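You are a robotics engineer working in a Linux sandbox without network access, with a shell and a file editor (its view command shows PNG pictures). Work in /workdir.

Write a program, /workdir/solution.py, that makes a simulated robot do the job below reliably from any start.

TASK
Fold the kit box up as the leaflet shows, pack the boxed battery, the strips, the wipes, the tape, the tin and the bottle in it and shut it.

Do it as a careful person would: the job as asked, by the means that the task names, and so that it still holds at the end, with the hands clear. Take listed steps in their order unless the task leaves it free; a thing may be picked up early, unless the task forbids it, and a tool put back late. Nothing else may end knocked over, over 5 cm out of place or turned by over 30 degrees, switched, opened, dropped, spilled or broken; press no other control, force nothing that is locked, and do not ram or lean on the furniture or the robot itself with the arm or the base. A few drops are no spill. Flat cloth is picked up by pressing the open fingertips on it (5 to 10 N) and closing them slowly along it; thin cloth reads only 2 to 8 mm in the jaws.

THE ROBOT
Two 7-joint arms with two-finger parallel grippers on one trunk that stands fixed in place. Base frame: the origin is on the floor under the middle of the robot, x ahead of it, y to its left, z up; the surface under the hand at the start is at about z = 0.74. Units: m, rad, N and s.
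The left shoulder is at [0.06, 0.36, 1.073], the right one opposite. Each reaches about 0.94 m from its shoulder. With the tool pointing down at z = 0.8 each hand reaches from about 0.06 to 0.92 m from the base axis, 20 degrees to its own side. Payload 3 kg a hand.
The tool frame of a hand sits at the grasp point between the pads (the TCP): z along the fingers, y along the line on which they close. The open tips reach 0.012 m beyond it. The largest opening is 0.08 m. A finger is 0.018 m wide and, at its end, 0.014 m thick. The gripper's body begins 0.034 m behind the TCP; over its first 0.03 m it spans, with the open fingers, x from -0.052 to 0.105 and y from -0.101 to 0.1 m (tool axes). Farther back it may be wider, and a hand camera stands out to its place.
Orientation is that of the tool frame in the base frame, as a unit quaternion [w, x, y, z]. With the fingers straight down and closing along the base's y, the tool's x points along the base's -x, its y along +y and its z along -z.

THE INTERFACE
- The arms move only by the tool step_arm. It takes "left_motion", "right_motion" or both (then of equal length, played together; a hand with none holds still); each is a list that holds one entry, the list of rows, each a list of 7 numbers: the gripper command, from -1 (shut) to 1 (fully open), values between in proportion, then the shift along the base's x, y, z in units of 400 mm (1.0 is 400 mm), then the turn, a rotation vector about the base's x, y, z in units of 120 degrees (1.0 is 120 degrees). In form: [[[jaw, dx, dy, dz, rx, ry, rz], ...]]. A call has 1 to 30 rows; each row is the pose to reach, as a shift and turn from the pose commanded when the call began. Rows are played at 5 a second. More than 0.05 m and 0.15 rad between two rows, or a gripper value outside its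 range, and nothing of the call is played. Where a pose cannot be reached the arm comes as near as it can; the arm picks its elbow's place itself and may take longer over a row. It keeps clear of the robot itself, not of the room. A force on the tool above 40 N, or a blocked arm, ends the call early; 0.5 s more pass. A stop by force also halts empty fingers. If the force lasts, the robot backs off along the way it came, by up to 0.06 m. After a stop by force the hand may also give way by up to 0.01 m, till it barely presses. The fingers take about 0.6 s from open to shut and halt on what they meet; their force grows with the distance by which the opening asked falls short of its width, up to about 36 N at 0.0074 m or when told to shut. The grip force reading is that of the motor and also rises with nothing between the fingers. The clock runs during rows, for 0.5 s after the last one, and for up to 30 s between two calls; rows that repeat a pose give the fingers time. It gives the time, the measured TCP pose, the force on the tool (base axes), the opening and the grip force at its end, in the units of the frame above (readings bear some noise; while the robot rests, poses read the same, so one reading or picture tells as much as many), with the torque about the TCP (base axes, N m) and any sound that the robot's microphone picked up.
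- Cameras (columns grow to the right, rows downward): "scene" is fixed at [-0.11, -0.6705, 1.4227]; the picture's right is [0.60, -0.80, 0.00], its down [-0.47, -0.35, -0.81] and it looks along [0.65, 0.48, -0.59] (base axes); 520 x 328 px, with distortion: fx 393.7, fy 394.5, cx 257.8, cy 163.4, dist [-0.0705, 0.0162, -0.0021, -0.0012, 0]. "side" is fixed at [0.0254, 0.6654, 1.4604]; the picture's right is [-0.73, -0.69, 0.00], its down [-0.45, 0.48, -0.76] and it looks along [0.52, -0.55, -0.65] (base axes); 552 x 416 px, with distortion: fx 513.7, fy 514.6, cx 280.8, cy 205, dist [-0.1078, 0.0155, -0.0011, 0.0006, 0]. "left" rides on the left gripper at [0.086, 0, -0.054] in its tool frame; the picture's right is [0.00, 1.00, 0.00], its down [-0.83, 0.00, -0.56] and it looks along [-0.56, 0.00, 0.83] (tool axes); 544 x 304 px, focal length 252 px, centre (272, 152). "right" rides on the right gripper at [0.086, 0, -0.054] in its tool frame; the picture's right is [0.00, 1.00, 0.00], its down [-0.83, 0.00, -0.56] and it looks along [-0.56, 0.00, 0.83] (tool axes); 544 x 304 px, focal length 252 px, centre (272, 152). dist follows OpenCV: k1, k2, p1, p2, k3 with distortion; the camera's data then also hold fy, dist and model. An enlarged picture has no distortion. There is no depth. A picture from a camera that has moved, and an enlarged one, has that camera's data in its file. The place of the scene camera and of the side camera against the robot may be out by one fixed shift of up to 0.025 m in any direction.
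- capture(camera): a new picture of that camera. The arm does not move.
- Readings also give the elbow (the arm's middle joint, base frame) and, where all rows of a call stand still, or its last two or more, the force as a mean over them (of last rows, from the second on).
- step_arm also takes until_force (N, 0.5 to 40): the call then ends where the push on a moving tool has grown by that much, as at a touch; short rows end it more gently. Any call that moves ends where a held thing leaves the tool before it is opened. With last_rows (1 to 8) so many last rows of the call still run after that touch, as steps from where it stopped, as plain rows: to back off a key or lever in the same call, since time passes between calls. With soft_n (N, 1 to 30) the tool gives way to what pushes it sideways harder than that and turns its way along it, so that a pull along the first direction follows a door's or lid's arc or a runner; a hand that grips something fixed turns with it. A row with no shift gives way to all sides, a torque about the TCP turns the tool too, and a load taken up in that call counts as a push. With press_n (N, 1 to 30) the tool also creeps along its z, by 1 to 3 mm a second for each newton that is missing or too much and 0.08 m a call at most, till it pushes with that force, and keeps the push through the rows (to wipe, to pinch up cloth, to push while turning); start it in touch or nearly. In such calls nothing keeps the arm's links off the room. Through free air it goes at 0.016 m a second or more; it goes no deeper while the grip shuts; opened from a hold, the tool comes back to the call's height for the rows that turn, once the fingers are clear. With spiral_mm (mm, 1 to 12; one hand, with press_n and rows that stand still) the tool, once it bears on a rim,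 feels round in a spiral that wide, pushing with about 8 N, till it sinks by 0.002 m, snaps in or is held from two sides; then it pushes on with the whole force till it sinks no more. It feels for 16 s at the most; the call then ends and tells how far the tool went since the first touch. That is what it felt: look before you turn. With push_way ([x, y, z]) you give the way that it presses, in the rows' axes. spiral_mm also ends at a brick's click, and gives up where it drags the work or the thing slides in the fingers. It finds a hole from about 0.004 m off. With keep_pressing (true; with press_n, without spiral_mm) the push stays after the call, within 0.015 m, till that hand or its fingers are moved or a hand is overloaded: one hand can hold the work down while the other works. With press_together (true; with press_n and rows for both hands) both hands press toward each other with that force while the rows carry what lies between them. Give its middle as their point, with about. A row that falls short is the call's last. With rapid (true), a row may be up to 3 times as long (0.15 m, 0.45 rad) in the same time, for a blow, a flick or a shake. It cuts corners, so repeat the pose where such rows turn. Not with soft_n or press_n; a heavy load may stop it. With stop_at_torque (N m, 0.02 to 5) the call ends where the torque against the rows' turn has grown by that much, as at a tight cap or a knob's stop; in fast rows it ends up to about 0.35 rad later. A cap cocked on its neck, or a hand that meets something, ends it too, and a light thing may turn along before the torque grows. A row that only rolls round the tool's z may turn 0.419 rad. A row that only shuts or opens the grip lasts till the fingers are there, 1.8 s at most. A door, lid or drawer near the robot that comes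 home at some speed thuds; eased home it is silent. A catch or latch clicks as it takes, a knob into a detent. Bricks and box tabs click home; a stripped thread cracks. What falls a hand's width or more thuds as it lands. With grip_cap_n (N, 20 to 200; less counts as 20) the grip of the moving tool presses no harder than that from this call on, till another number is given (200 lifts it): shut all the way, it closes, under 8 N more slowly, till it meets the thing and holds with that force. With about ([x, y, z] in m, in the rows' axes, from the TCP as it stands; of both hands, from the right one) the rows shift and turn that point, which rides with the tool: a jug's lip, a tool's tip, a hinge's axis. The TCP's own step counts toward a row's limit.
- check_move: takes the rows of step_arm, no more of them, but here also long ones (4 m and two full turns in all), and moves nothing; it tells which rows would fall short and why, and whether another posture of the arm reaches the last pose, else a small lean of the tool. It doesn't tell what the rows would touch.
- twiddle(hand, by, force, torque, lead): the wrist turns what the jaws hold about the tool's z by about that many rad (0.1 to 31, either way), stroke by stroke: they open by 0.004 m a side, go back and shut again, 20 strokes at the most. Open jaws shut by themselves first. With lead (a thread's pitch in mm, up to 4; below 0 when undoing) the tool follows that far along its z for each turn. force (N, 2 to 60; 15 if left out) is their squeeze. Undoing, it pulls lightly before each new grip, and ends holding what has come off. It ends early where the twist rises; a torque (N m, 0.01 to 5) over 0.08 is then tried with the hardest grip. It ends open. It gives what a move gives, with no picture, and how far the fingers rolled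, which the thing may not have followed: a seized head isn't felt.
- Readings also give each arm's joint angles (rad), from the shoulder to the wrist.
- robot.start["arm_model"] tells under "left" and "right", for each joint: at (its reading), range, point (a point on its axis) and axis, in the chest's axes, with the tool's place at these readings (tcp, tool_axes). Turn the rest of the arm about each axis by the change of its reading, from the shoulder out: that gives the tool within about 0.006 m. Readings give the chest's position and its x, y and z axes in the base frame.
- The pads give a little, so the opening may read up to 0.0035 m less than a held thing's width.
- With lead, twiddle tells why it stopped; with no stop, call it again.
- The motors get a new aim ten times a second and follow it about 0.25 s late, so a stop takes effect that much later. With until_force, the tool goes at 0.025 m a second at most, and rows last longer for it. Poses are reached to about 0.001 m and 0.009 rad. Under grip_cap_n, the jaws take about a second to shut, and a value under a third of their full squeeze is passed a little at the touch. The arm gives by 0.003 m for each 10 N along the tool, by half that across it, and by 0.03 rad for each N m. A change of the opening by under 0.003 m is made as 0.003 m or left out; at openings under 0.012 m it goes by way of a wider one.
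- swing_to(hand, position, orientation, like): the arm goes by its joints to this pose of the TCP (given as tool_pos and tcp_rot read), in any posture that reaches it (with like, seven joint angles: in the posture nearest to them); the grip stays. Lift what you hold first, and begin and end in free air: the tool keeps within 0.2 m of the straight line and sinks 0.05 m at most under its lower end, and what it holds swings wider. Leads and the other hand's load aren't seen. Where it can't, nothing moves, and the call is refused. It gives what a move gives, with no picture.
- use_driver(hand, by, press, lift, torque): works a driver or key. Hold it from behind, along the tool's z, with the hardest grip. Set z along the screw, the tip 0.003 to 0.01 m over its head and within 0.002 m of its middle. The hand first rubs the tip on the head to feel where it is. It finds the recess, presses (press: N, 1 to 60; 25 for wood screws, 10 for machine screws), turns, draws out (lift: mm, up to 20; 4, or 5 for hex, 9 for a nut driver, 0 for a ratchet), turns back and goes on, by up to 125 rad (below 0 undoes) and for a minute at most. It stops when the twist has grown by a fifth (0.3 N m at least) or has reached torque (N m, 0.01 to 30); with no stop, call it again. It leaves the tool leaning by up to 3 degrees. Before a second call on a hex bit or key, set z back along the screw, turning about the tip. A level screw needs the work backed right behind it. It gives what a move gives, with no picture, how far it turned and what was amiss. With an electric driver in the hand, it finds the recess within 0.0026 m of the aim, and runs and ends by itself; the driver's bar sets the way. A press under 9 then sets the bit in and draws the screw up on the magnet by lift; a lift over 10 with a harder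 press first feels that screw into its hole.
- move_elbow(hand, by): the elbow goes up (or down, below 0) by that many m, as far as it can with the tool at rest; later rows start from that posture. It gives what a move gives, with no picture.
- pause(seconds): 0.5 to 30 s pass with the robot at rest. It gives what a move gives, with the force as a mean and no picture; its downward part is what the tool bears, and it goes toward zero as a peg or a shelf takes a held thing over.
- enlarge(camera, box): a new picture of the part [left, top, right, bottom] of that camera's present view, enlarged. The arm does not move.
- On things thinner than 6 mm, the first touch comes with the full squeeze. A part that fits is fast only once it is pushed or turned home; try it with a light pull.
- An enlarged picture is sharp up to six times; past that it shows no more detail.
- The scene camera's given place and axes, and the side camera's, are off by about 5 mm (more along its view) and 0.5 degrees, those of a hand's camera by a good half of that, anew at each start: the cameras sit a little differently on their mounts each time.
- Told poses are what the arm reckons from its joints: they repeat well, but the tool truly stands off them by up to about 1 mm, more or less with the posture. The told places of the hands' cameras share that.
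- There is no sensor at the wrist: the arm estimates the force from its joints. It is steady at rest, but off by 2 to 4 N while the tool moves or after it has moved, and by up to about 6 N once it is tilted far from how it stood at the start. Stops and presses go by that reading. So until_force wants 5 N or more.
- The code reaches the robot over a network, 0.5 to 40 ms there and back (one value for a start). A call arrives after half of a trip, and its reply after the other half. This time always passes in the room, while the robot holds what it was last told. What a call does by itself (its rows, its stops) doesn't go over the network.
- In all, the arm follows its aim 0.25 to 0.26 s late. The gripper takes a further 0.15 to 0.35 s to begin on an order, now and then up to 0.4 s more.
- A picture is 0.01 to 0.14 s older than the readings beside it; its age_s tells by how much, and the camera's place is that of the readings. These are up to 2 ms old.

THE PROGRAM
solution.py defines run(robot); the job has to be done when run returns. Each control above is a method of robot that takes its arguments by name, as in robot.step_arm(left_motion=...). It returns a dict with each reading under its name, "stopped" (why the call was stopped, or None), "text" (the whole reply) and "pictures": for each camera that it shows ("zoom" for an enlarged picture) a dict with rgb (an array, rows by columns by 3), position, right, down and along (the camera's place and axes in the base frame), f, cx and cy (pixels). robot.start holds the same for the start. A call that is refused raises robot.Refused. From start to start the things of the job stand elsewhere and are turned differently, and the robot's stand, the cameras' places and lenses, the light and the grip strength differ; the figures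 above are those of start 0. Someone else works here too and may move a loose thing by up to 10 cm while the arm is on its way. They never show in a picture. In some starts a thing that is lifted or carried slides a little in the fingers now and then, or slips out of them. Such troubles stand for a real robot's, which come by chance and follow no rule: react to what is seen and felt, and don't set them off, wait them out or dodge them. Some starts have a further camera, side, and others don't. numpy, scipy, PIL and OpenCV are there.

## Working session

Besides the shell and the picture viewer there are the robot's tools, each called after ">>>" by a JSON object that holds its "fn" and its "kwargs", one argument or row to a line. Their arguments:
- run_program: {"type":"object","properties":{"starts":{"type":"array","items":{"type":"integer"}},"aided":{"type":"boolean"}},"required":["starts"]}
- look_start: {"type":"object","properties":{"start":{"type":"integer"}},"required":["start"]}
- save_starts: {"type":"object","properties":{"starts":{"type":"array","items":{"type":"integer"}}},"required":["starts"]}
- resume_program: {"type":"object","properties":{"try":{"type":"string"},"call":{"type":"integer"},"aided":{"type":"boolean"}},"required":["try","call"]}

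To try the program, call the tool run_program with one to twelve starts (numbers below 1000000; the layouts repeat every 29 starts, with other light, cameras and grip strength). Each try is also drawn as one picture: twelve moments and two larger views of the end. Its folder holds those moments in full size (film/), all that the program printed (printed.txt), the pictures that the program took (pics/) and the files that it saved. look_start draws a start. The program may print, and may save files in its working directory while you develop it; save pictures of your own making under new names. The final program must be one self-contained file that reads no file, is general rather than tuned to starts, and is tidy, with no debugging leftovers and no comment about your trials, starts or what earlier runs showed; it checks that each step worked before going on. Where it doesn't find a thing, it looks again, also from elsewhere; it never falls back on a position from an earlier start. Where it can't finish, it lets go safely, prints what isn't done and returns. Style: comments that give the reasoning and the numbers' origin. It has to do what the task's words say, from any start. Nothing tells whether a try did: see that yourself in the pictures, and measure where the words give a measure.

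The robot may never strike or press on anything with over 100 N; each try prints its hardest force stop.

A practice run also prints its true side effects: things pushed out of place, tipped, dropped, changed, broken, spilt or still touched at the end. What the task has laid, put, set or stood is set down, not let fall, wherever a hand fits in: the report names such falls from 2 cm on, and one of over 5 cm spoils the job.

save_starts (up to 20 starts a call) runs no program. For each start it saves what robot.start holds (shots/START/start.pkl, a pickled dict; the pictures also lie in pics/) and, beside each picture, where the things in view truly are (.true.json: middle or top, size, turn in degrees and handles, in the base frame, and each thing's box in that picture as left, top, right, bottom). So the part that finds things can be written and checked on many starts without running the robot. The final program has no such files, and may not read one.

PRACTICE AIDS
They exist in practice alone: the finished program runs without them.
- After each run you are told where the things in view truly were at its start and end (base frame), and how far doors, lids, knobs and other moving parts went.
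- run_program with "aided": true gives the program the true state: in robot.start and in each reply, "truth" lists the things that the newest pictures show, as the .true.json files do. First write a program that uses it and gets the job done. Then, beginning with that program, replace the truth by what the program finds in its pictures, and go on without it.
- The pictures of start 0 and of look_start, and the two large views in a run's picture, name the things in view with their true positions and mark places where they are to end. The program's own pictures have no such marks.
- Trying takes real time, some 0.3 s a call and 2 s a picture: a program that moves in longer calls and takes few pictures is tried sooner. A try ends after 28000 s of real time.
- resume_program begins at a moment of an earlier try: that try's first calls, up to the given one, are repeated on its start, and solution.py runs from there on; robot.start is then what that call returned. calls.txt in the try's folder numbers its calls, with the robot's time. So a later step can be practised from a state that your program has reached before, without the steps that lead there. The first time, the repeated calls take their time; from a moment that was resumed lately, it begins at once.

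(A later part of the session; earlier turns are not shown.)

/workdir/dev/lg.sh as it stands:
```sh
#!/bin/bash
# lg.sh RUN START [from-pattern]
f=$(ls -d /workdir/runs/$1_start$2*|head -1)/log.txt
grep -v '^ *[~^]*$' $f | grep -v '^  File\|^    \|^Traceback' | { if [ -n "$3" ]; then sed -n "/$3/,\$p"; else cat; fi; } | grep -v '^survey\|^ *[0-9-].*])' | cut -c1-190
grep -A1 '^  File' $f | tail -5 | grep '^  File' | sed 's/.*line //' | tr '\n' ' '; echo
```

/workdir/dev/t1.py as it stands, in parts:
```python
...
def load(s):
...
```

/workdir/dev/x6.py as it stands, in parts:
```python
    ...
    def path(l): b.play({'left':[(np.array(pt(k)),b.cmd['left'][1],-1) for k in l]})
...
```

```bash
cd /workdir; dev/lg.sh 057 58 | grep -v 'check share 0.[6-9]\|check share 1' | cut -c1-200 | tail -32; echo ======; dev/lg.sh 057 61 '==== front' | grep -v 'check share 0.[6-9]\|check share 1' | cut -c1-170
```

```text
==== far side #44 t=71
plan [420.   0.] 183 [] 0.6
#49 pinched: t=78 r(108.4,50.3,22.0) F(-0,1,1) op2.8 off(-1,-2,-0d,tilt0) Rs=84 RBe=-1
#50 slid: t=83 r(108.2,49.7,22.2) F(-0,-0,1) op2.8 off(-0,-3,0d,tilt0) 
#54 inspect share 0.99 +-0.4 moved [0.1, -1.4],-0.0 err [0.3, 1.6],-0.2 
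plan [420.   1.] 183 [] -3.4
#67 down 3.5: t=106 l(-170.0,33.5,0.4) F(1,0,1) op0.0 Rs=82
#71 preload: t=111 l(-163.0,32.0,3.5) F(-20,1,2) op0.0 r(39.5,46.2,4.5) F(5,-0,27) op0.0 off(2,-2,-0d,tilt0) Ls=3
#72 lifted: t=117 l(-149.2,31.6,35.0) F(-19,-2,12) op0.0 off(3,-2,1d,tilt0) Ls=42
#75 58: t=125 l(-132.9,-69.4,33.9) F(-2,1,-1) op0.0 off(3,-2,1d,tilt0) Ls=66
#76 folded: t=128 l(-84.7,-69.7,26.2) F(-2,-3,9) op0.0 off(3,-2,1d,tilt0) LFe=-3 Ls=137 LBe=-3
#81 inspect share 0.99 +-0.4 moved [3.0, -0.1],0.7 err [0.3, 1.8],-0.2 far side=81
==== near front ear #81 t=138
plan [418.   2.] 184 [] -9.1
   #82 left hand out of reach, approached as far as the arm can: row 11 (row 11: joint 3, 7 at its end (1 is at the shoulder); short by 0.013 m and 0.14 rad)
!!!! UPSET out of reach ['step', 'fold_ear', 'hold_for', 'hover', 'go', 'play']
==== near front ear #82 t=142
#87 inspect share 1.00 +-0.4 moved [0.4, 0.1],0.1 err [0.7, 2.0],-0.1 
plan [417.   2.] 184 [] -9.1
   #88 left hand out of reach, approached as far as the arm can: row 11 (row 11: joint 3, 7 at its end (1 is at the shoulder); short by 0.014 m and 0.14 rad)
!!!! UPSET out of reach ['step', 'fold_ear', 'hold_for', 'hover', 'go', 'play']
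==== near front ear #88 t=152
#93 inspect share 1.00 +-0.4 moved [-0.1, -0.1],-0.0 err [0.6, 1.9],-0.1 
plan [418.   2.] 184 [] -9.1
   #94 left hand out of reach, approached as far as the arm can: row 11 (row 11: joint 3, 7 at its end (1 is at the shoulder); short by 0.013 m and 0.122 rad)
!!!! UPSET out of reach ['step', 'fold_ear', 'hold_for', 'hover', 'go', 'play']
==== near front ear #94 t=162
#99 inspect share 1.00 +-0.4 moved [-0.2, 0.1],-0.0 err [0.4, 2.0],-0.1 
plan [418.   2.] 184 [] -9.1
   #100 left hand out of reach, approached as far as the arm can: row 11 (row 11: joint 3, 7 at its end (1 is at the shoulder); short by 0.013 m and 0.122 rad)
!!!! UPSET out of reach ['step', 'fold_ear', 'hold_for', 'hover', 'go', 'play']

======
==== front #133 t=258
plan [556. 109.] 178 [] -7.7
#146 down 3.0: t=275 l(0.8,-211.8,0.4) F(0,-0,1) op0.0 
#149 preload: t=279 l(0.6,-206.7,0.3) F(-1,-11,2) op0.0 r(-1.4,19.8,3.4) F(6,7,25) op0.0 
#150 lifted: t=284 l(0.3,-182.8,58.6) F(-0,-5,1) op0.0 inner=14 top=27 front=15
#155 inspect share 1.00 +-0.4 moved [-0.1, 0.4],0.3 err [0.4, -0.2],0.1 top=8/9
!!!! UPSET the front wall did not come up ['step', 'fold_front']
==== front #155 t=292
#160 inspect share 1.00 +-0.4 moved [0.2, -0.1],-0.0 err [0.6, -0.3],0.1 top=5/9
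plan [555. 110.] 178 [] -7.6
#173 down 2.8: t=313 l(0.5,-212.5,0.3) F(0,0,2) op0.0 inner=-1 top=9 front=1
#176 preload: t=317 l(0.1,-205.5,0.2) F(2,-11,3) op0.0 r(-1.8,19.0,3.2) F(7,7,25) op0.0 
#177 lifted: t=322 l(-0.1,-180.7,55.6) F(-1,-4,-0) op0.0 inner=10 top=24 front=22
#182 inspect share 1.00 +-0.4 moved [0.4, 0.2],0.2 err [0.5, -0.5],0.5 front=9/6 top=6/10 inner=0/0
#193 engaged 4.4: t=343 l(0.2,-202.7,8.4) F(0,-7,1) op0.0 inner=0 top=11 front=6
#194 roll 43: t=345 l(0.3,-187.7,41.6) F(-0,-5,1) op0.0 inner=8 top=22 front=18
#195 roll 75: t=347 l(0.4,-147.5,82.6) F(0,-2,-0) op0.0 off(-0,1,-0d,tilt2) inner=10 top=25 front=44 back=2
#196 roll 110: t=350 l(0.2,-100.3,94.1) F(-1,-3,-1) op21.8 off(-0,1,-0d,tilt1) inner=6 top=19 front=87
#197 roll 142: t=352 l(0.0,-95.0,83.6) F(2,-5,3) op49.1 inner=12 top=33 front=94 back=-0 RFe=119 LFe=111
#198 roll 174: t=354 l(-0.5,-81.6,78.4) F(0,-4,7) op48.9 inner=16 top=60 RFe=111
#199 roll 206: t=356 l(-0.7,-76.5,75.2) F(6,-5,27) op47.0 inner=47 top=47 LFe=109
#200 roll 222: t=358 l(-0.9,-76.3,73.0) F(9,-3,37) op46.3 inner=61 top=39 front=92 RFe=109 LFe=108
   #201 STOP stopped in row 10 (left hand): the force on the tool passed its limit at 42 N (the readings are from after the stop); the commanded pose is now the measured 
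!!!! UPSET stopped in row 10 (left hand): the force on the tool passed its limit at 42 N (the readings are from after the stop); the commanded pose is now the measured on
==== front #201 t=360
#207 inspect share 0.99 +-0.4 moved [-0.4, 0.7],-0.0 err [-0.1, -0.4],0.4 front=49/52 top=44/28 inner=18/32
plan [556. 110.] 178 [] -7.6
#217 roll 139: t=381 l(-0.3,-122.7,78.7) F(0,1,2) op49.6 inner=40 front=64 RFe=88 LFe=88
#218 roll 171: t=383 l(-0.1,-85.2,78.7) F(-2,-2,0) op49.4 inner=44 front=89 RFe=93 LFe=94
#219 roll 203: t=385 l(-0.2,-79.3,69.1) F(0,-4,8) op48.6 top=36 inner=74 front=91
#220 roll 222: t=387 l(-0.3,-81.1,63.3) F(-1,-3,10) op48.4 inner=87
#221 rolled: t=392 l(-1.1,-77.4,21.5) F(-1,-4,8) op28.8 inner=98 top=51 LFe=92
   #224 STOP stopped in row 4 (left hand): the held thing left the tool; the commanded pose is now the measured one
#226 squeezed: t=398 l(-0.1,-87.1,10.6) F(-3,-2,2) op9.0 inner=121 top=58 LFe=90 RFe=90 Ls=88 Rs=88
#227 down: t=400 l(-0.4,-86.9,9.7) F(7,-5,28) op9.0 inner=119 top=60
#228 rocked: t=403 l(-1.2,-86.9,8.9) F(7,-4,29) op9.1 inner=114 top=66
#229 eased: t=405 l(-1.4,-86.0,8.8) F(8,-1,30) op12.0 inner=108 top=69
#231 squeezed: t=408 l(-0.5,-86.5,9.3) F(-1,-1,6) op9.2 inner=111
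   #232 heard: click, click
#232 down: t=410 l(-1.0,-86.8,7.8) F(7,-4,28) op9.7 inner=100 top=81
#233 rocked: t=413 l(-1.6,-86.7,6.6) F(5,-5,29) op9.9 inner=90 top=91
#234 eased: t=415 l(-1.8,-85.2,6.6) F(2,-1,28) op12.9 
#240 inspect share 0.89 +-0.4 moved [-0.2, -0.3],0.7 err [0.8, -0.5],0.5 near side=80/89 far side=84 near front ear=87/90 front=89/89 top=54/90 inner=35/89
==== flap #240 t=421
plan [556. 110.] 179 [] -7.8
#253 down 3.2: t=439 r(0.4,362.0,0.5) F(-1,-1,-0) op0.0 off(-1,-1,-1d,tilt0) 
#257 preload: t=444 r(0.5,356.5,0.6) F(1,22,1) op0.0 l(1.0,195.2,6.5) F(9,-6,26) op0.0 off(-1,-1,-1d,tilt0) 
#258 lifted: t=450 r(-0.2,348.6,25.6) F(5,22,9) op0.0 off(-1,-2,-1d,tilt0) flap=36
#261 58: t=457 r(-0.4,337.7,29.2) F(-2,6,-2) op0.0 off(-1,-2,-1d,tilt0) flap=58
#262 folded: t=459 r(-0.6,299.1,25.6) F(-0,5,2) op0.0 off(-1,-2,-1d,tilt0) flap=126
#267 inspect share 0.95 +-0.4 moved [-0.7, -1.9],0.2 err [0.5, 0.0],0.6 near side=80/89 far side=88 near front ear=86/90 flap=74/73
==== near wing #267 t=472
plan [557. 110.] 179 [] -7.8
#280 down 3.3: t=491 r(161.3,247.9,1.1) F(-1,1,-0) op0.0 off(-2,-0,-1d,tilt0) flap=73
#284 preload: t=496 r(152.7,248.5,0.1) F(18,3,5) op0.0 l(-52.7,227.7,6.0) F(1,-2,26) op0.0 off(-4,1,0d,tilt0) 
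   #285 right hand out of reach, approached as far as the arm can: row 18 (row 18: the arm would meet the robot's body; short by 0.0 m and 0.0 rad)
!!!! UPSET out of reach ['step', 'fold_wing', 'fold_panel', 'press', 'move', 'play']
==== near wing #285 t=500
#290 inspect share 0.95 +-0.4 moved [-3.1, 0.3],0.3 err [0.6, -0.4],0.3 near side=80/89 far side=89 near front ear=86/90
plan [559. 109.] 179 [] -7.8
#303 down 3.3: t=526 r(162.3,247.9,1.2) F(-2,0,1) op0.0 off(-2,0,0d,tilt0) 
#307 preload: t=531 r(153.0,249.0,0.5) F(18,2,6) op0.0 l(-52.8,227.4,6.0) F(3,-2,25) op0.0 off(-4,1,0d,tilt0) 
#308 lifted: t=537 r(143.2,249.5,23.0) F(19,2,5) op0.0 off(-6,1,0d,tilt0) Rwing=34
#311 58: t=544 r(131.0,274.3,29.4) F(6,1,1) op0.0 off(-6,1,0d,tilt0) Rwing=60
#312 folded: t=547 r(81.5,273.9,11.5) F(4,-0,4) op0.0 off(-6,1,0d,tilt0) Rwing=163
#317 inspect share 0.95 +-0.4 moved [-4.3, 0.5],0.3 err [0.2, 0.3],0.4 near side=79/89 near front ear=86/90 near wing=107/96
==== far wing #317 t=560
plan [563. 109.] 179 [] -7.9
   #318 left hand out of reach, approached as far as the arm can: row 9 (row 9: the arm would meet the other arm; short by 0.013 m and 0.0 rad)
!!!! UPSET out of reach ['step', 'fold_wing', 'hold_for', 'hover', 'go', 'play']
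==== far wing #318 t=564
#323 inspect share 0.95 +-0.4 moved [0.2, -0.2],0.1 err [0.5, 0.1],0.5 near side=80/89 near front ear=86/90 near wing=107/96
plan [563. 109.] 179 [] -7.9
   #324 left hand out of reach, approached as far as the arm can: row 9 (row 9: the arm would meet the other arm; short by 0.015 m and 0.017 rad)
!!!! UPSET out of reach ['step', 'fold_wing', 'hold_for', 'hover', 'go', 'play']
==== far wing #324 t=573
#329 inspect share 0.95 +-0.4 moved [-0.3, 0.3],-0.0 err [0.1, 0.4],0.4 near side=79/89 near front ear=86/90 near wing=107/96
plan [563. 109.] 179 [] -7.9
   #330 left hand out of reach, approached as far as the arm can: row 9 (row 9: the arm would meet the other arm; short by 0.016 m and 0.017 rad)
!!!! UPSET out of reach ['step', 'fold_wing', 'hold_for', 'hover', 'go', 'play']
==== far wing #330 t=582
#335 inspect share 0.96 +-0.4 moved [0.2, -0.4],0.0 err [0.4, -0.0],0.5 near side=80/89 near front ear=86/90 near wing=107/96
plan [563. 109.] 179 [] -7.9
   #336 left hand out of reach, approached as far as the arm can: row 9 (row 9: the arm would meet the other arm; short by 0.022 m and 0.017 rad)
!!!! UPSET out of reach ['step', 'fold_wing', 'hold_for', 'hover', 'go', 'play']
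```

```bash
cd /workdir && dev/lg.sh 057 62 '==== front' | grep -v 'check share 0.[6-9]\|check share 1\|^plan\|down [0-9]' | cut -c1-150 | head -75; echo ======; dev/lg.sh 057 80 '==== front' | grep -v 'check share 0.[6-9]\|check share 1\|^plan\|down [0-9]' | cut -c1-150; grep -h UPSET runs/057_start{61,62,80}/log.txt | cut -c1-60 | sort | uniq -c
```

```text
==== front #152 t=288
#168 preload: t=308 r(-0.0,-207.0,1.3) F(2,-11,7) op0.0 l(-0.5,19.9,4.0) F(4,5,24) op0.0 
#169 lifted: t=313 r(-0.0,-183.7,56.5) F(-1,-8,1) op0.0 inner=14 top=29 front=12
#174 inspect share 1.00 +-0.4 moved [1.1, -0.6],-0.3 err [0.1, 0.4],0.2 top=9/11 inner=-2/-2
!!!! UPSET the front wall did not come up ['step', 'fold_front']
==== front #174 t=321
#179 inspect share 1.00 +-0.5 moved [0.2, -0.1],-0.0 err [0.3, 0.3],0.2 top=12/11
#195 preload: t=347 r(-0.2,-204.9,1.7) F(0,-12,2) op0.0 l(-0.7,19.1,4.0) F(5,7,24) op0.0 
#196 lifted: t=352 r(0.5,-180.4,59.4) F(-1,-4,-2) op0.0 inner=9 top=26 front=22
#201 inspect share 0.99 +-0.5 moved [0.8, -0.6],-0.4 err [0.1, 0.4],0.1 front=7/6 top=10/12 inner=2/-0
#212 engaged 2.9: t=374 r(0.2,-203.4,8.7) F(-0,-7,0) op0.0 inner=-0 top=12 front=6
#213 roll 47: t=376 r(0.1,-188.9,42.0) F(2,-5,-1) op0.0 inner=6 top=21 front=18
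#214 roll 79: t=378 r(0.1,-148.1,81.5) F(0,-5,1) op0.0 off(1,-1,-0d,tilt2) inner=10 top=27 front=42 back=2
#215 roll 114: t=381 r(0.5,-106.2,91.3) F(-0,-5,1) op29.2 inner=6 top=22 front=86 LFe=89
#216 roll 146: t=383 r(-0.1,-94.8,83.1) F(2,-3,4) op50.0 inner=12 top=40 front=92 back=-0 RFe=103 LFe=106
#217 roll 178: t=385 r(-0.4,-83.0,76.6) F(1,-5,10) op49.2 top=51 inner=34 RFe=105 LFe=105
#218 roll 210: t=387 r(-0.6,-80.0,73.3) F(8,-7,29) op47.2 top=31 inner=72 RFe=101 LFe=101
#219 roll 222: t=388 r(-0.2,-82.3,59.5) F(-1,-0,4) op49.8 top=49 inner=84 front=90 RFe=92 LFe=92
   #220 STOP stopped in row 25 (right hand): the held thing left the tool; the commanded pose is now the measured one
#221 rolled: t=395 r(-0.9,-76.9,19.3) F(-1,-2,4) op27.2 inner=104 RFe=90 LFe=90
   #223 STOP stopped in row 1 (right hand): the held thing left the tool; the commanded pose is now the measured one
#226 squeezed: t=401 r(-0.1,-87.8,11.2) F(-3,-3,3) op9.6 off(2,-3,-0d,tilt0) inner=122 top=56 Rs=88 Ls=88
#227 down: t=403 r(-0.6,-87.8,10.3) F(8,-8,27) op9.4 off(2,-3,-0d,tilt0) inner=119 top=60
#228 rocked: t=406 r(-1.1,-87.9,9.1) F(6,-7,27) op9.6 off(2,-3,-0d,tilt0) inner=105 top=76
   #229 heard: click, click
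#229 eased: t=408 r(-1.4,-86.2,7.5) F(8,-7,29) op12.4 off(2,-3,-0d,tilt0) inner=91 top=88 Rs=89 Ls=89
#235 inspect share 0.89 +-0.4 moved [1.4, -2.4],-0.4 err [-0.2, 0.2],-0.0 near side=80/89 far side=83 front=89/89 top=54/88 inner=124/91
==== flap #235 t=416
#252 preload: t=438 l(0.9,357.4,0.8) F(1,22,11) op0.0 r(-0.1,195.1,7.5) F(7,-10,27) op0.0 
#253 lifted: t=444 l(0.5,352.5,21.0) F(0,22,9) op0.0 flap=28
#256 58: t=452 l(-0.0,342.3,29.1) F(-3,7,1) op0.0 flap=52
#257 folded: t=454 l(-0.6,299.4,25.2) F(-3,5,5) op0.0 flap=128
#262 inspect share 0.96 +-0.4 moved [-0.5, -0.9],0.0 err [0.3, 0.3],0.2 near side=80/89 far side=86
==== near wing #262 t=466
#279 preload: t=489 l(151.5,248.0,1.8) F(18,3,10) op0.0 r(-54.5,226.9,7.2) F(3,-8,26) op0.0 off(-3,-0,-0d,tilt0) 
#280 lifted: t=495 l(139.5,249.1,23.2) F(20,5,8) op0.0 off(-6,0,-0d,tilt0) Lwing=32
!!!! UPSET the near wing did not come up ['step', 'fold_wing', 'fold_panel']
==== near wing #280 t=495
#285 inspect share 0.95 +-0.4 moved [-8.3, -0.7],-0.8 err [-0.5, 0.1],-0.1 near side=80/89 near front ear=86/90 near wing=10/12
#296 58: t=522 l(129.9,275.4,30.9) F(3,3,2) op0.0 off(-2,-1,-0d,tilt0) Lwing=64
#297 folded: t=525 l(84.2,274.6,13.3) F(-1,3,7) op0.0 off(-2,-1,-0d,tilt0) Lwing=160
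#302 inspect share 0.96 +-0.4 moved [-2.4, -0.2],-0.2 err [0.1, 0.5],0.2 near side=79/89 near front ear=86/90 flap=78/75 near wing=107/94
==== far wing #302 t=537
   #303 right hand out of reach, approached as far as the arm can: row 10 (row 10: the arm would meet the other arm; short by 0.039 m and 0.017 rad)
!!!! UPSET out of reach ['step', 'fold_wing', 'hold_for', 'hover', 'go', 'play']
==== far wing #303 t=542
   #305 right hand out of reach, approached as far as the arm can: row 5 (row 5: the arm would meet the other arm; short by 0.008 m and 0.0 rad)
#308 inspect share 0.97 +-0.4 moved [0.3, 0.3],-0.0 err [0.4, 0.8],0.2 near side=81/89 near front ear=86/90 flap=78/75 near wing=107/94 far wing=4
   #309 right hand out of reach, approached as far as the arm can: row 10 (row 10: the arm would meet the other arm; short by 0.038 m and 0.017 rad)
!!!! UPSET out of reach ['step', 'fold_wing', 'hold_for', 'hover', 'go', 'play']
==== far wing #309 t=552
#314 inspect share 0.95 +-0.4 moved [0.1, -0.1],0.0 err [0.4, 0.7],0.2 near side=80/89 near front ear=86/90 flap=78/75 near wing=107/94
   #315 right hand out of reach, approached as far as the arm can: row 10 (row 10: the arm would meet the other arm; short by 0.037 m and 0.017 rad)
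!!!! UPSET out of reach ['step', 'fold_wing', 'hold_for', 'hover', 'go', 'play']
==== far wing #315 t=561
#320 inspect share 0.95 +-0.4 moved [-0.5, -0.0],0.0 err [-0.1, 0.7],0.2 near side=80/89 near front ear=86/90 flap=78/75 near wing=107/94
   #321 right hand out of reach, approached as far as the arm can: row 10 (row 10: the arm would meet the other arm; short by 0.036 m and 0.017 rad)
!!!! UPSET out of reach ['step', 'fold_wing', 'hold_for', 'hover', 'go', 'play']

======
==== front #152 t=286
#168 preload: t=305 l(0.5,-205.8,-0.1) F(1,-9,9) op0.0 r(0.0,19.9,3.6) F(3,4,24) op0.0 
#169 lifted: t=310 l(0.8,-182.1,56.6) F(1,-5,2) op0.0 inner=14 top=28 front=13
#174 inspect share 1.00 +-0.4 moved [1.5, 0.1],0.1 err [-0.4, -0.6],0.2 top=10/10
!!!! UPSET the front wall did not come up ['step', 'fold_front']
==== front #174 t=318
#179 inspect share 0.99 +-0.5 moved [-0.2, -0.1],-0.0 err [-0.5, -0.7],0.2 front=-1/0 inner=2/-2
#195 preload: t=343 l(-0.3,-202.8,0.8) F(-1,-11,2) op0.0 r(-0.8,19.7,3.5) F(5,6,26) op0.0 off(1,1,0d,tilt0) 
#196 lifted: t=348 l(0.1,-177.6,58.1) F(-1,-1,-0) op0.0 off(1,1,0d,tilt0) inner=10 top=26 front=22
#201 inspect share 0.99 +-0.4 moved [1.6, 0.7],0.4 err [0.5, -0.7],0.2 front=9/6 top=7/11 inner=0/-0
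#212 engaged 4.2: t=370 l(0.9,-202.2,9.5) F(-0,-5,0) op0.0 off(1,1,-0d,tilt0) inner=-0 top=11 front=6
#213 roll 44: t=372 l(0.8,-186.8,43.6) F(1,-2,1) op0.0 off(1,1,-0d,tilt0) inner=7 top=22 front=18
#214 roll 76: t=374 l(0.9,-146.9,83.9) F(2,-3,2) op0.0 off(1,1,-0d,tilt2) inner=10 top=27 front=42 back=2
#215 roll 110: t=377 l(0.9,-102.1,94.2) F(-1,-2,2) op21.5 off(1,1,-0d,tilt1) inner=7 top=22 front=84
#216 roll 142: t=379 l(0.4,-94.0,83.9) F(3,-1,5) op49.5 off(1,1,-0d,tilt0) inner=12 top=35 front=92 back=-0 LFe=103 RFe=106
#217 roll 174: t=381 l(-0.1,-81.4,78.2) F(-1,-1,10) op49.2 off(1,1,-0d,tilt0) inner=26 top=52 LFe=105
#218 roll 206: t=383 l(-0.3,-77.6,73.5) F(6,-3,26) op47.5 off(1,1,-0d,tilt0) top=31 inner=69 LFe=101 RFe=101
   #219 left hand out of reach, approached as far as the arm can: row 3 (row 3: the arm would meet the other arm; short by 0.004 m and 0.035 rad)
!!!! UPSET out of reach ['step', 'fold_front', 'roll_front', 'move', 'play']
==== front #219 t=384
#224 inspect share 0.98 +-0.5 moved [2.4, 2.0],-0.0 err [0.5, -0.2],0.3 front=48/52 top=45/25 inner=19/36
#234 roll 140: t=404 l(-0.2,-124.3,77.0) F(-1,-0,3) op50.8 off(-0,-2,0d,tilt0) inner=47 top=33 front=64 RFe=90 LFe=88
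#235 roll 172: t=406 l(0.3,-85.1,77.5) F(1,-0,2) op50.8 off(-0,-2,0d,tilt0) inner=50 top=35 front=90 RFe=94 LFe=94
#236 roll 204: t=408 l(-0.4,-80.9,68.9) F(1,-3,13) op49.5 off(-0,-2,0d,tilt0) top=29 inner=82
   #237 left hand out of reach, approached as far as the arm can: row 3 (row 3: the arm would meet the other arm; short by 0.004 m and 0.035 rad)
!!!! UPSET out of reach ['step', 'fold_front', 'roll_front', 'move', 'play']
==== front #237 t=409
#242 inspect share 0.98 +-0.5 moved [-0.4, -2.1],0.2 err [0.0, -0.2],0.2 front=48/52 top=45/25 inner=25/42
#252 roll 146: t=428 l(0.1,-121.5,76.8) F(-1,1,2) op50.2 off(0,-2,0d,tilt0) inner=54 top=33 front=63 LFe=88 RFe=90
#253 roll 178: t=430 l(0.4,-83.6,75.7) F(-1,-1,2) op50.2 off(0,-2,0d,tilt0) top=35 inner=57 front=89 RFe=92 LFe=95
#254 roll 210: t=433 l(0.7,-80.8,65.6) F(0,-1,8) op49.5 off(0,-2,0d,tilt0) inner=80 LFe=94
   #255 left hand out of reach, approached as far as the arm can: row 2 (row 2: the arm would meet the other arm; short by 0.003 m and 0.035 rad)
!!!! UPSET out of reach ['step', 'fold_front', 'roll_front', 'move', 'play']

      3 !!!! UPSET out of reach ['step', 'fold_front', 'roll_front',
      1 !!!! UPSET out of reach ['step', 'fold_wing', 'fold_panel', 
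      8 !!!! UPSET out of reach ['step', 'fold_wing', 'hold_for', 'h
      1 !!!! UPSET stopped in row 10 (left hand): the force on the t
      3 !!!! UPSET the front wall did not come up ['step', 'fold_fro
      1 !!!! UPSET the near wing did not come up ['step', 'fold_wing
```

```bash
cd /workdir && cat > dev/j1.py <<'EOF'
import pickle,sys,numpy as np
np.set_printoptions(precision=2,suppress=True,linewidth=200)
def st(run,start): 
    import glob; return pickle.load(open(glob.glob(f'/workdir/runs/{run}_start{start}*')[0]+'/states.pkl','rb'))
if __name__=='__main__':
    S=st(sys.argv[1],sys.argv[2])
    for n in map(int,sys.argv[3:]):
        l=S[n]['arms']['last']
        for h in('left','right'): print(n,h[0],np.round(np.array(l[h+'_tool_pos'])*1000),np.round(np.degrees(l[h+'_joint angles'])),np.round(np.array(l[h+'_elbow'])*1000))
EOF
python3 - <<'EOF'
import pickle,numpy as np
s=pickle.load(open('/workdir/shots/0/start.pkl','rb'))
m=s['arm_model']
for h in('left','right'):
    print(h,{k:(v if k!='joints' else '') for k,v in m[h].items()} if isinstance(m[h],dict) else m[h])
    for j in m[h].get('joints',[]): print('  ',j)
EOF
python3 dev/j1.py 057 58 81 82; python3 dev/j1.py 057 61 17 99 240 267 284 285 307 317 318; python3 - <<'EOF'
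import sys; sys.path.insert(0,'/workdir/dev')
from j1 import *
print(st('057',61)[318]['arms']['last']['text'][:900])
EOF
```

```text
left {'at': [0.16476, 0.21625, 0.08063, 1.88426, -0.0199, 1.04214, 0.25429], 'range': [[-2.86234, 2.86234], [-1.72788, 1.72788], [-2.86234, 2.86234], [0.10472, 3.03687], [-2.86234, 2.86234], [-0.57596, 3.12414], [-3.64774, 2.07694]], 'point': [[0.06, 0.36, 0.0], [0.06, 0.36, 0.0], [0.1269, 0.3489, 0.3086], [0.205, 0.3291, 0.291], [0.5667, 0.2371, 0.1684], [0.5667, 0.2371, 0.1684], [0.6518, 0.215, 0.0614]], 'axis': [[0.0, 0.0, -1.0], [0.164, 0.9865, 0.0], [-0.2117, 0.0352, -0.9767], [0.2412, 0.9703, -0.0173], [-0.8357, 0.2167, 0.5046], [0.2509, 0.968, -0.0001], [0.0003, 0.0001, 1.0]], 'slides': [False, False, False, False, False, False, False], 'tcp': [0.6518, 0.215, -0.0386], 'tool_axes': [[-1.0, -0.0007, 0.0003], [-0.0007, 1.0, -0.0001], [-0.0003, -0.0001, -1.0]]}
right {'at': [0.03665, -0.31329, 0.00035, 2.50786, 0.0007, 0.94667, 0.03875], 'range': [[-2.86234, 2.86234], [-1.72788, 1.72788], [-2.86234, 2.86234], [0.10472, 3.03687], [-2.86234, 2.86234], [-0.57596, 3.12414], [-3.64774, 2.07694]], 'point': [[0.06, -0.36, 0.0], [0.06, -0.36, 0.0], [-0.0373, -0.3636, 0.3006], [0.0411, -0.3607, 0.326], [0.4007, -0.3474, 0.1687], [0.4007, -0.3474, 0.1687], [0.4887, -0.3441, 0.0617]], 'axis': [[0.0, 0.0, 1.0], [-0.0366, 0.9993, 0.0], [-0.308, -0.0113, 0.9513], [-0.037, 0.9993, -0.0001], [0.8111, 0.03, -0.5841], [-0.0366, 0.9993, 0.0004], [0.0003, 0.0004, -1.0]], 'slides': [False, False, False, False, False, False, False], 'tcp': [0.4887, -0.3441, -0.0383], 'tool_axes': [[-1.0, 0.0022, -0.0003], [0.0022, 1.0, 0.0004], [0.0003, 0.0004, -1.0]]}
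81 l [ 318.  107. 1012.] [-70.  56. 115. 148. -39.  75.  80.] [ 213.  561. 1279.]
81 r [ 336. -233. 1008.] [ 45. -36. -23. 158.  -8.  67.  28.] [  -4. -468. 1375.]
82 l [306. 116. 883.] [-121.   13.  163.  168.   -5.   20.  118.] [  83.  368. 1399.]
82 r [ 432. -214.  842.] [ 59.   5. -35. 156.  37.  21. -14.] [ 150. -302. 1382.]
17 l [626. 245. 841.] [ 12.  25.  -0. 121.   0.  34. -21.] [ 265.  318. 1324.]
17 r [444. -43. 842.] [ 35.  16.   4. 138.  -2.  26.  73.] [ 191. -260. 1355.]
99 l [669. 231. 826.] [-23.  42.  38. 106. -32.  48. -61.] [ 319.  415. 1264.]
99 r [ 548. -107.  755.] [ 12.  35.  14. 128.   4.  14.  21.] [ 296. -291. 1288.]
240 l [ 462.  223. 1012.] [  1. -11.  16. 138.   7.  64.  11.] [  78.  337. 1398.]
240 r [ 451. -117. 1012.] [ 48.  -5. -19. 132.   5.  63.  29.] [ 112. -341. 1395.]
267 l [ 461.  220. 1006.] [  3. -10.  14. 138.   6.  63.  12.] [  80.  338. 1398.]
267 r [ 454. -119. 1011.] [ 44.  -5. -14. 132.   6.  63.  28.] [ 111. -339. 1395.]
284 l [ 604. -114.  757.] [ 12.  58.  30.  93. -14.  23. -52.] [ 350.  254. 1178.]
284 r [ 398. -135.  752.] [ 41.  23.  -4. 151.  17.   8. -68.] [ 213. -233. 1332.]
285 l [ 606. -115.  757.] [ 12.  58.  30.  92. -14.  22. -52.] [ 351.  254. 1177.]
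285 r [ 450. -136.  772.] [ 40.  23.  -8. 144.  14.  14. -69.] [ 217. -242. 1334.]
307 l [ 607. -114.  757.] [ 12.  59.  30.  92. -13.  23. -52.] [ 351.  253. 1176.]
307 r [ 401. -137.  752.] [ 42.  23.  -5. 150.  17.   8. -69.] [ 213. -232. 1332.]
317 l [ 462.  220. 1002.] [  5. -10.  12. 138.   6.  63.  12.] [  84.  340. 1398.]
317 r [ 457. -119. 1012.] [ 41.  -5. -12. 131.   6.  64.  27.] [ 113. -337. 1394.]
318 l [503. -42. 868.] [ 24.  27.  19. 115. -11.  41.  48.] [ 243.  250. 1320.]
318 r [ 712. -168.  844.] [ 31.  40. -16.  96.  15.  46.   8.] [ 300. -245. 1262.]
clock: 563.5
left_tool_pos: [0.5034, -0.0417, 0.868]
left_tcp_rot: [-0.017, 0.005, 1.0, 0.001]
left_wrist_force: [-0.6, -0.4, -0.2]
left_ft_torque: [-0.03, -0.12, -0.06]
left_opening: 0.0
left_finger_force: 32.9
left_joint angles: [0.417, 0.466, 0.323, 2.014, -0.187, 0.719, 0.843]
left_elbow: [0.243, 0.25, 1.3199]
left hand out of reach, approached as far as the arm can: row 9 (row 9: the arm would meet the other arm; short by 0.013 m and 0.0 rad)
right_tool_pos: [0.712, -0.1679, 0.8436]
right_tcp_rot: [0.0, 0.008, 1.0, 0.003]
right_wrist_force: [0.4, -0.1, -0.4]
right_ft_torque: [0.18, -0.03, 0.01]
right_opening: 0.0
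right_finger_force: 33.0
right_joint angles: [0.534, 0.705, -0.284, 1.677, 0.269, 0.796, 0.14]
right_elbow: [0.2998, -0.2449, 1.2619]
left joints allow a turn about the tool's z of: [5.061, -1.92]
right joints allow a turn about the tool's z of: [0.175, -4.363]
chest positi
```

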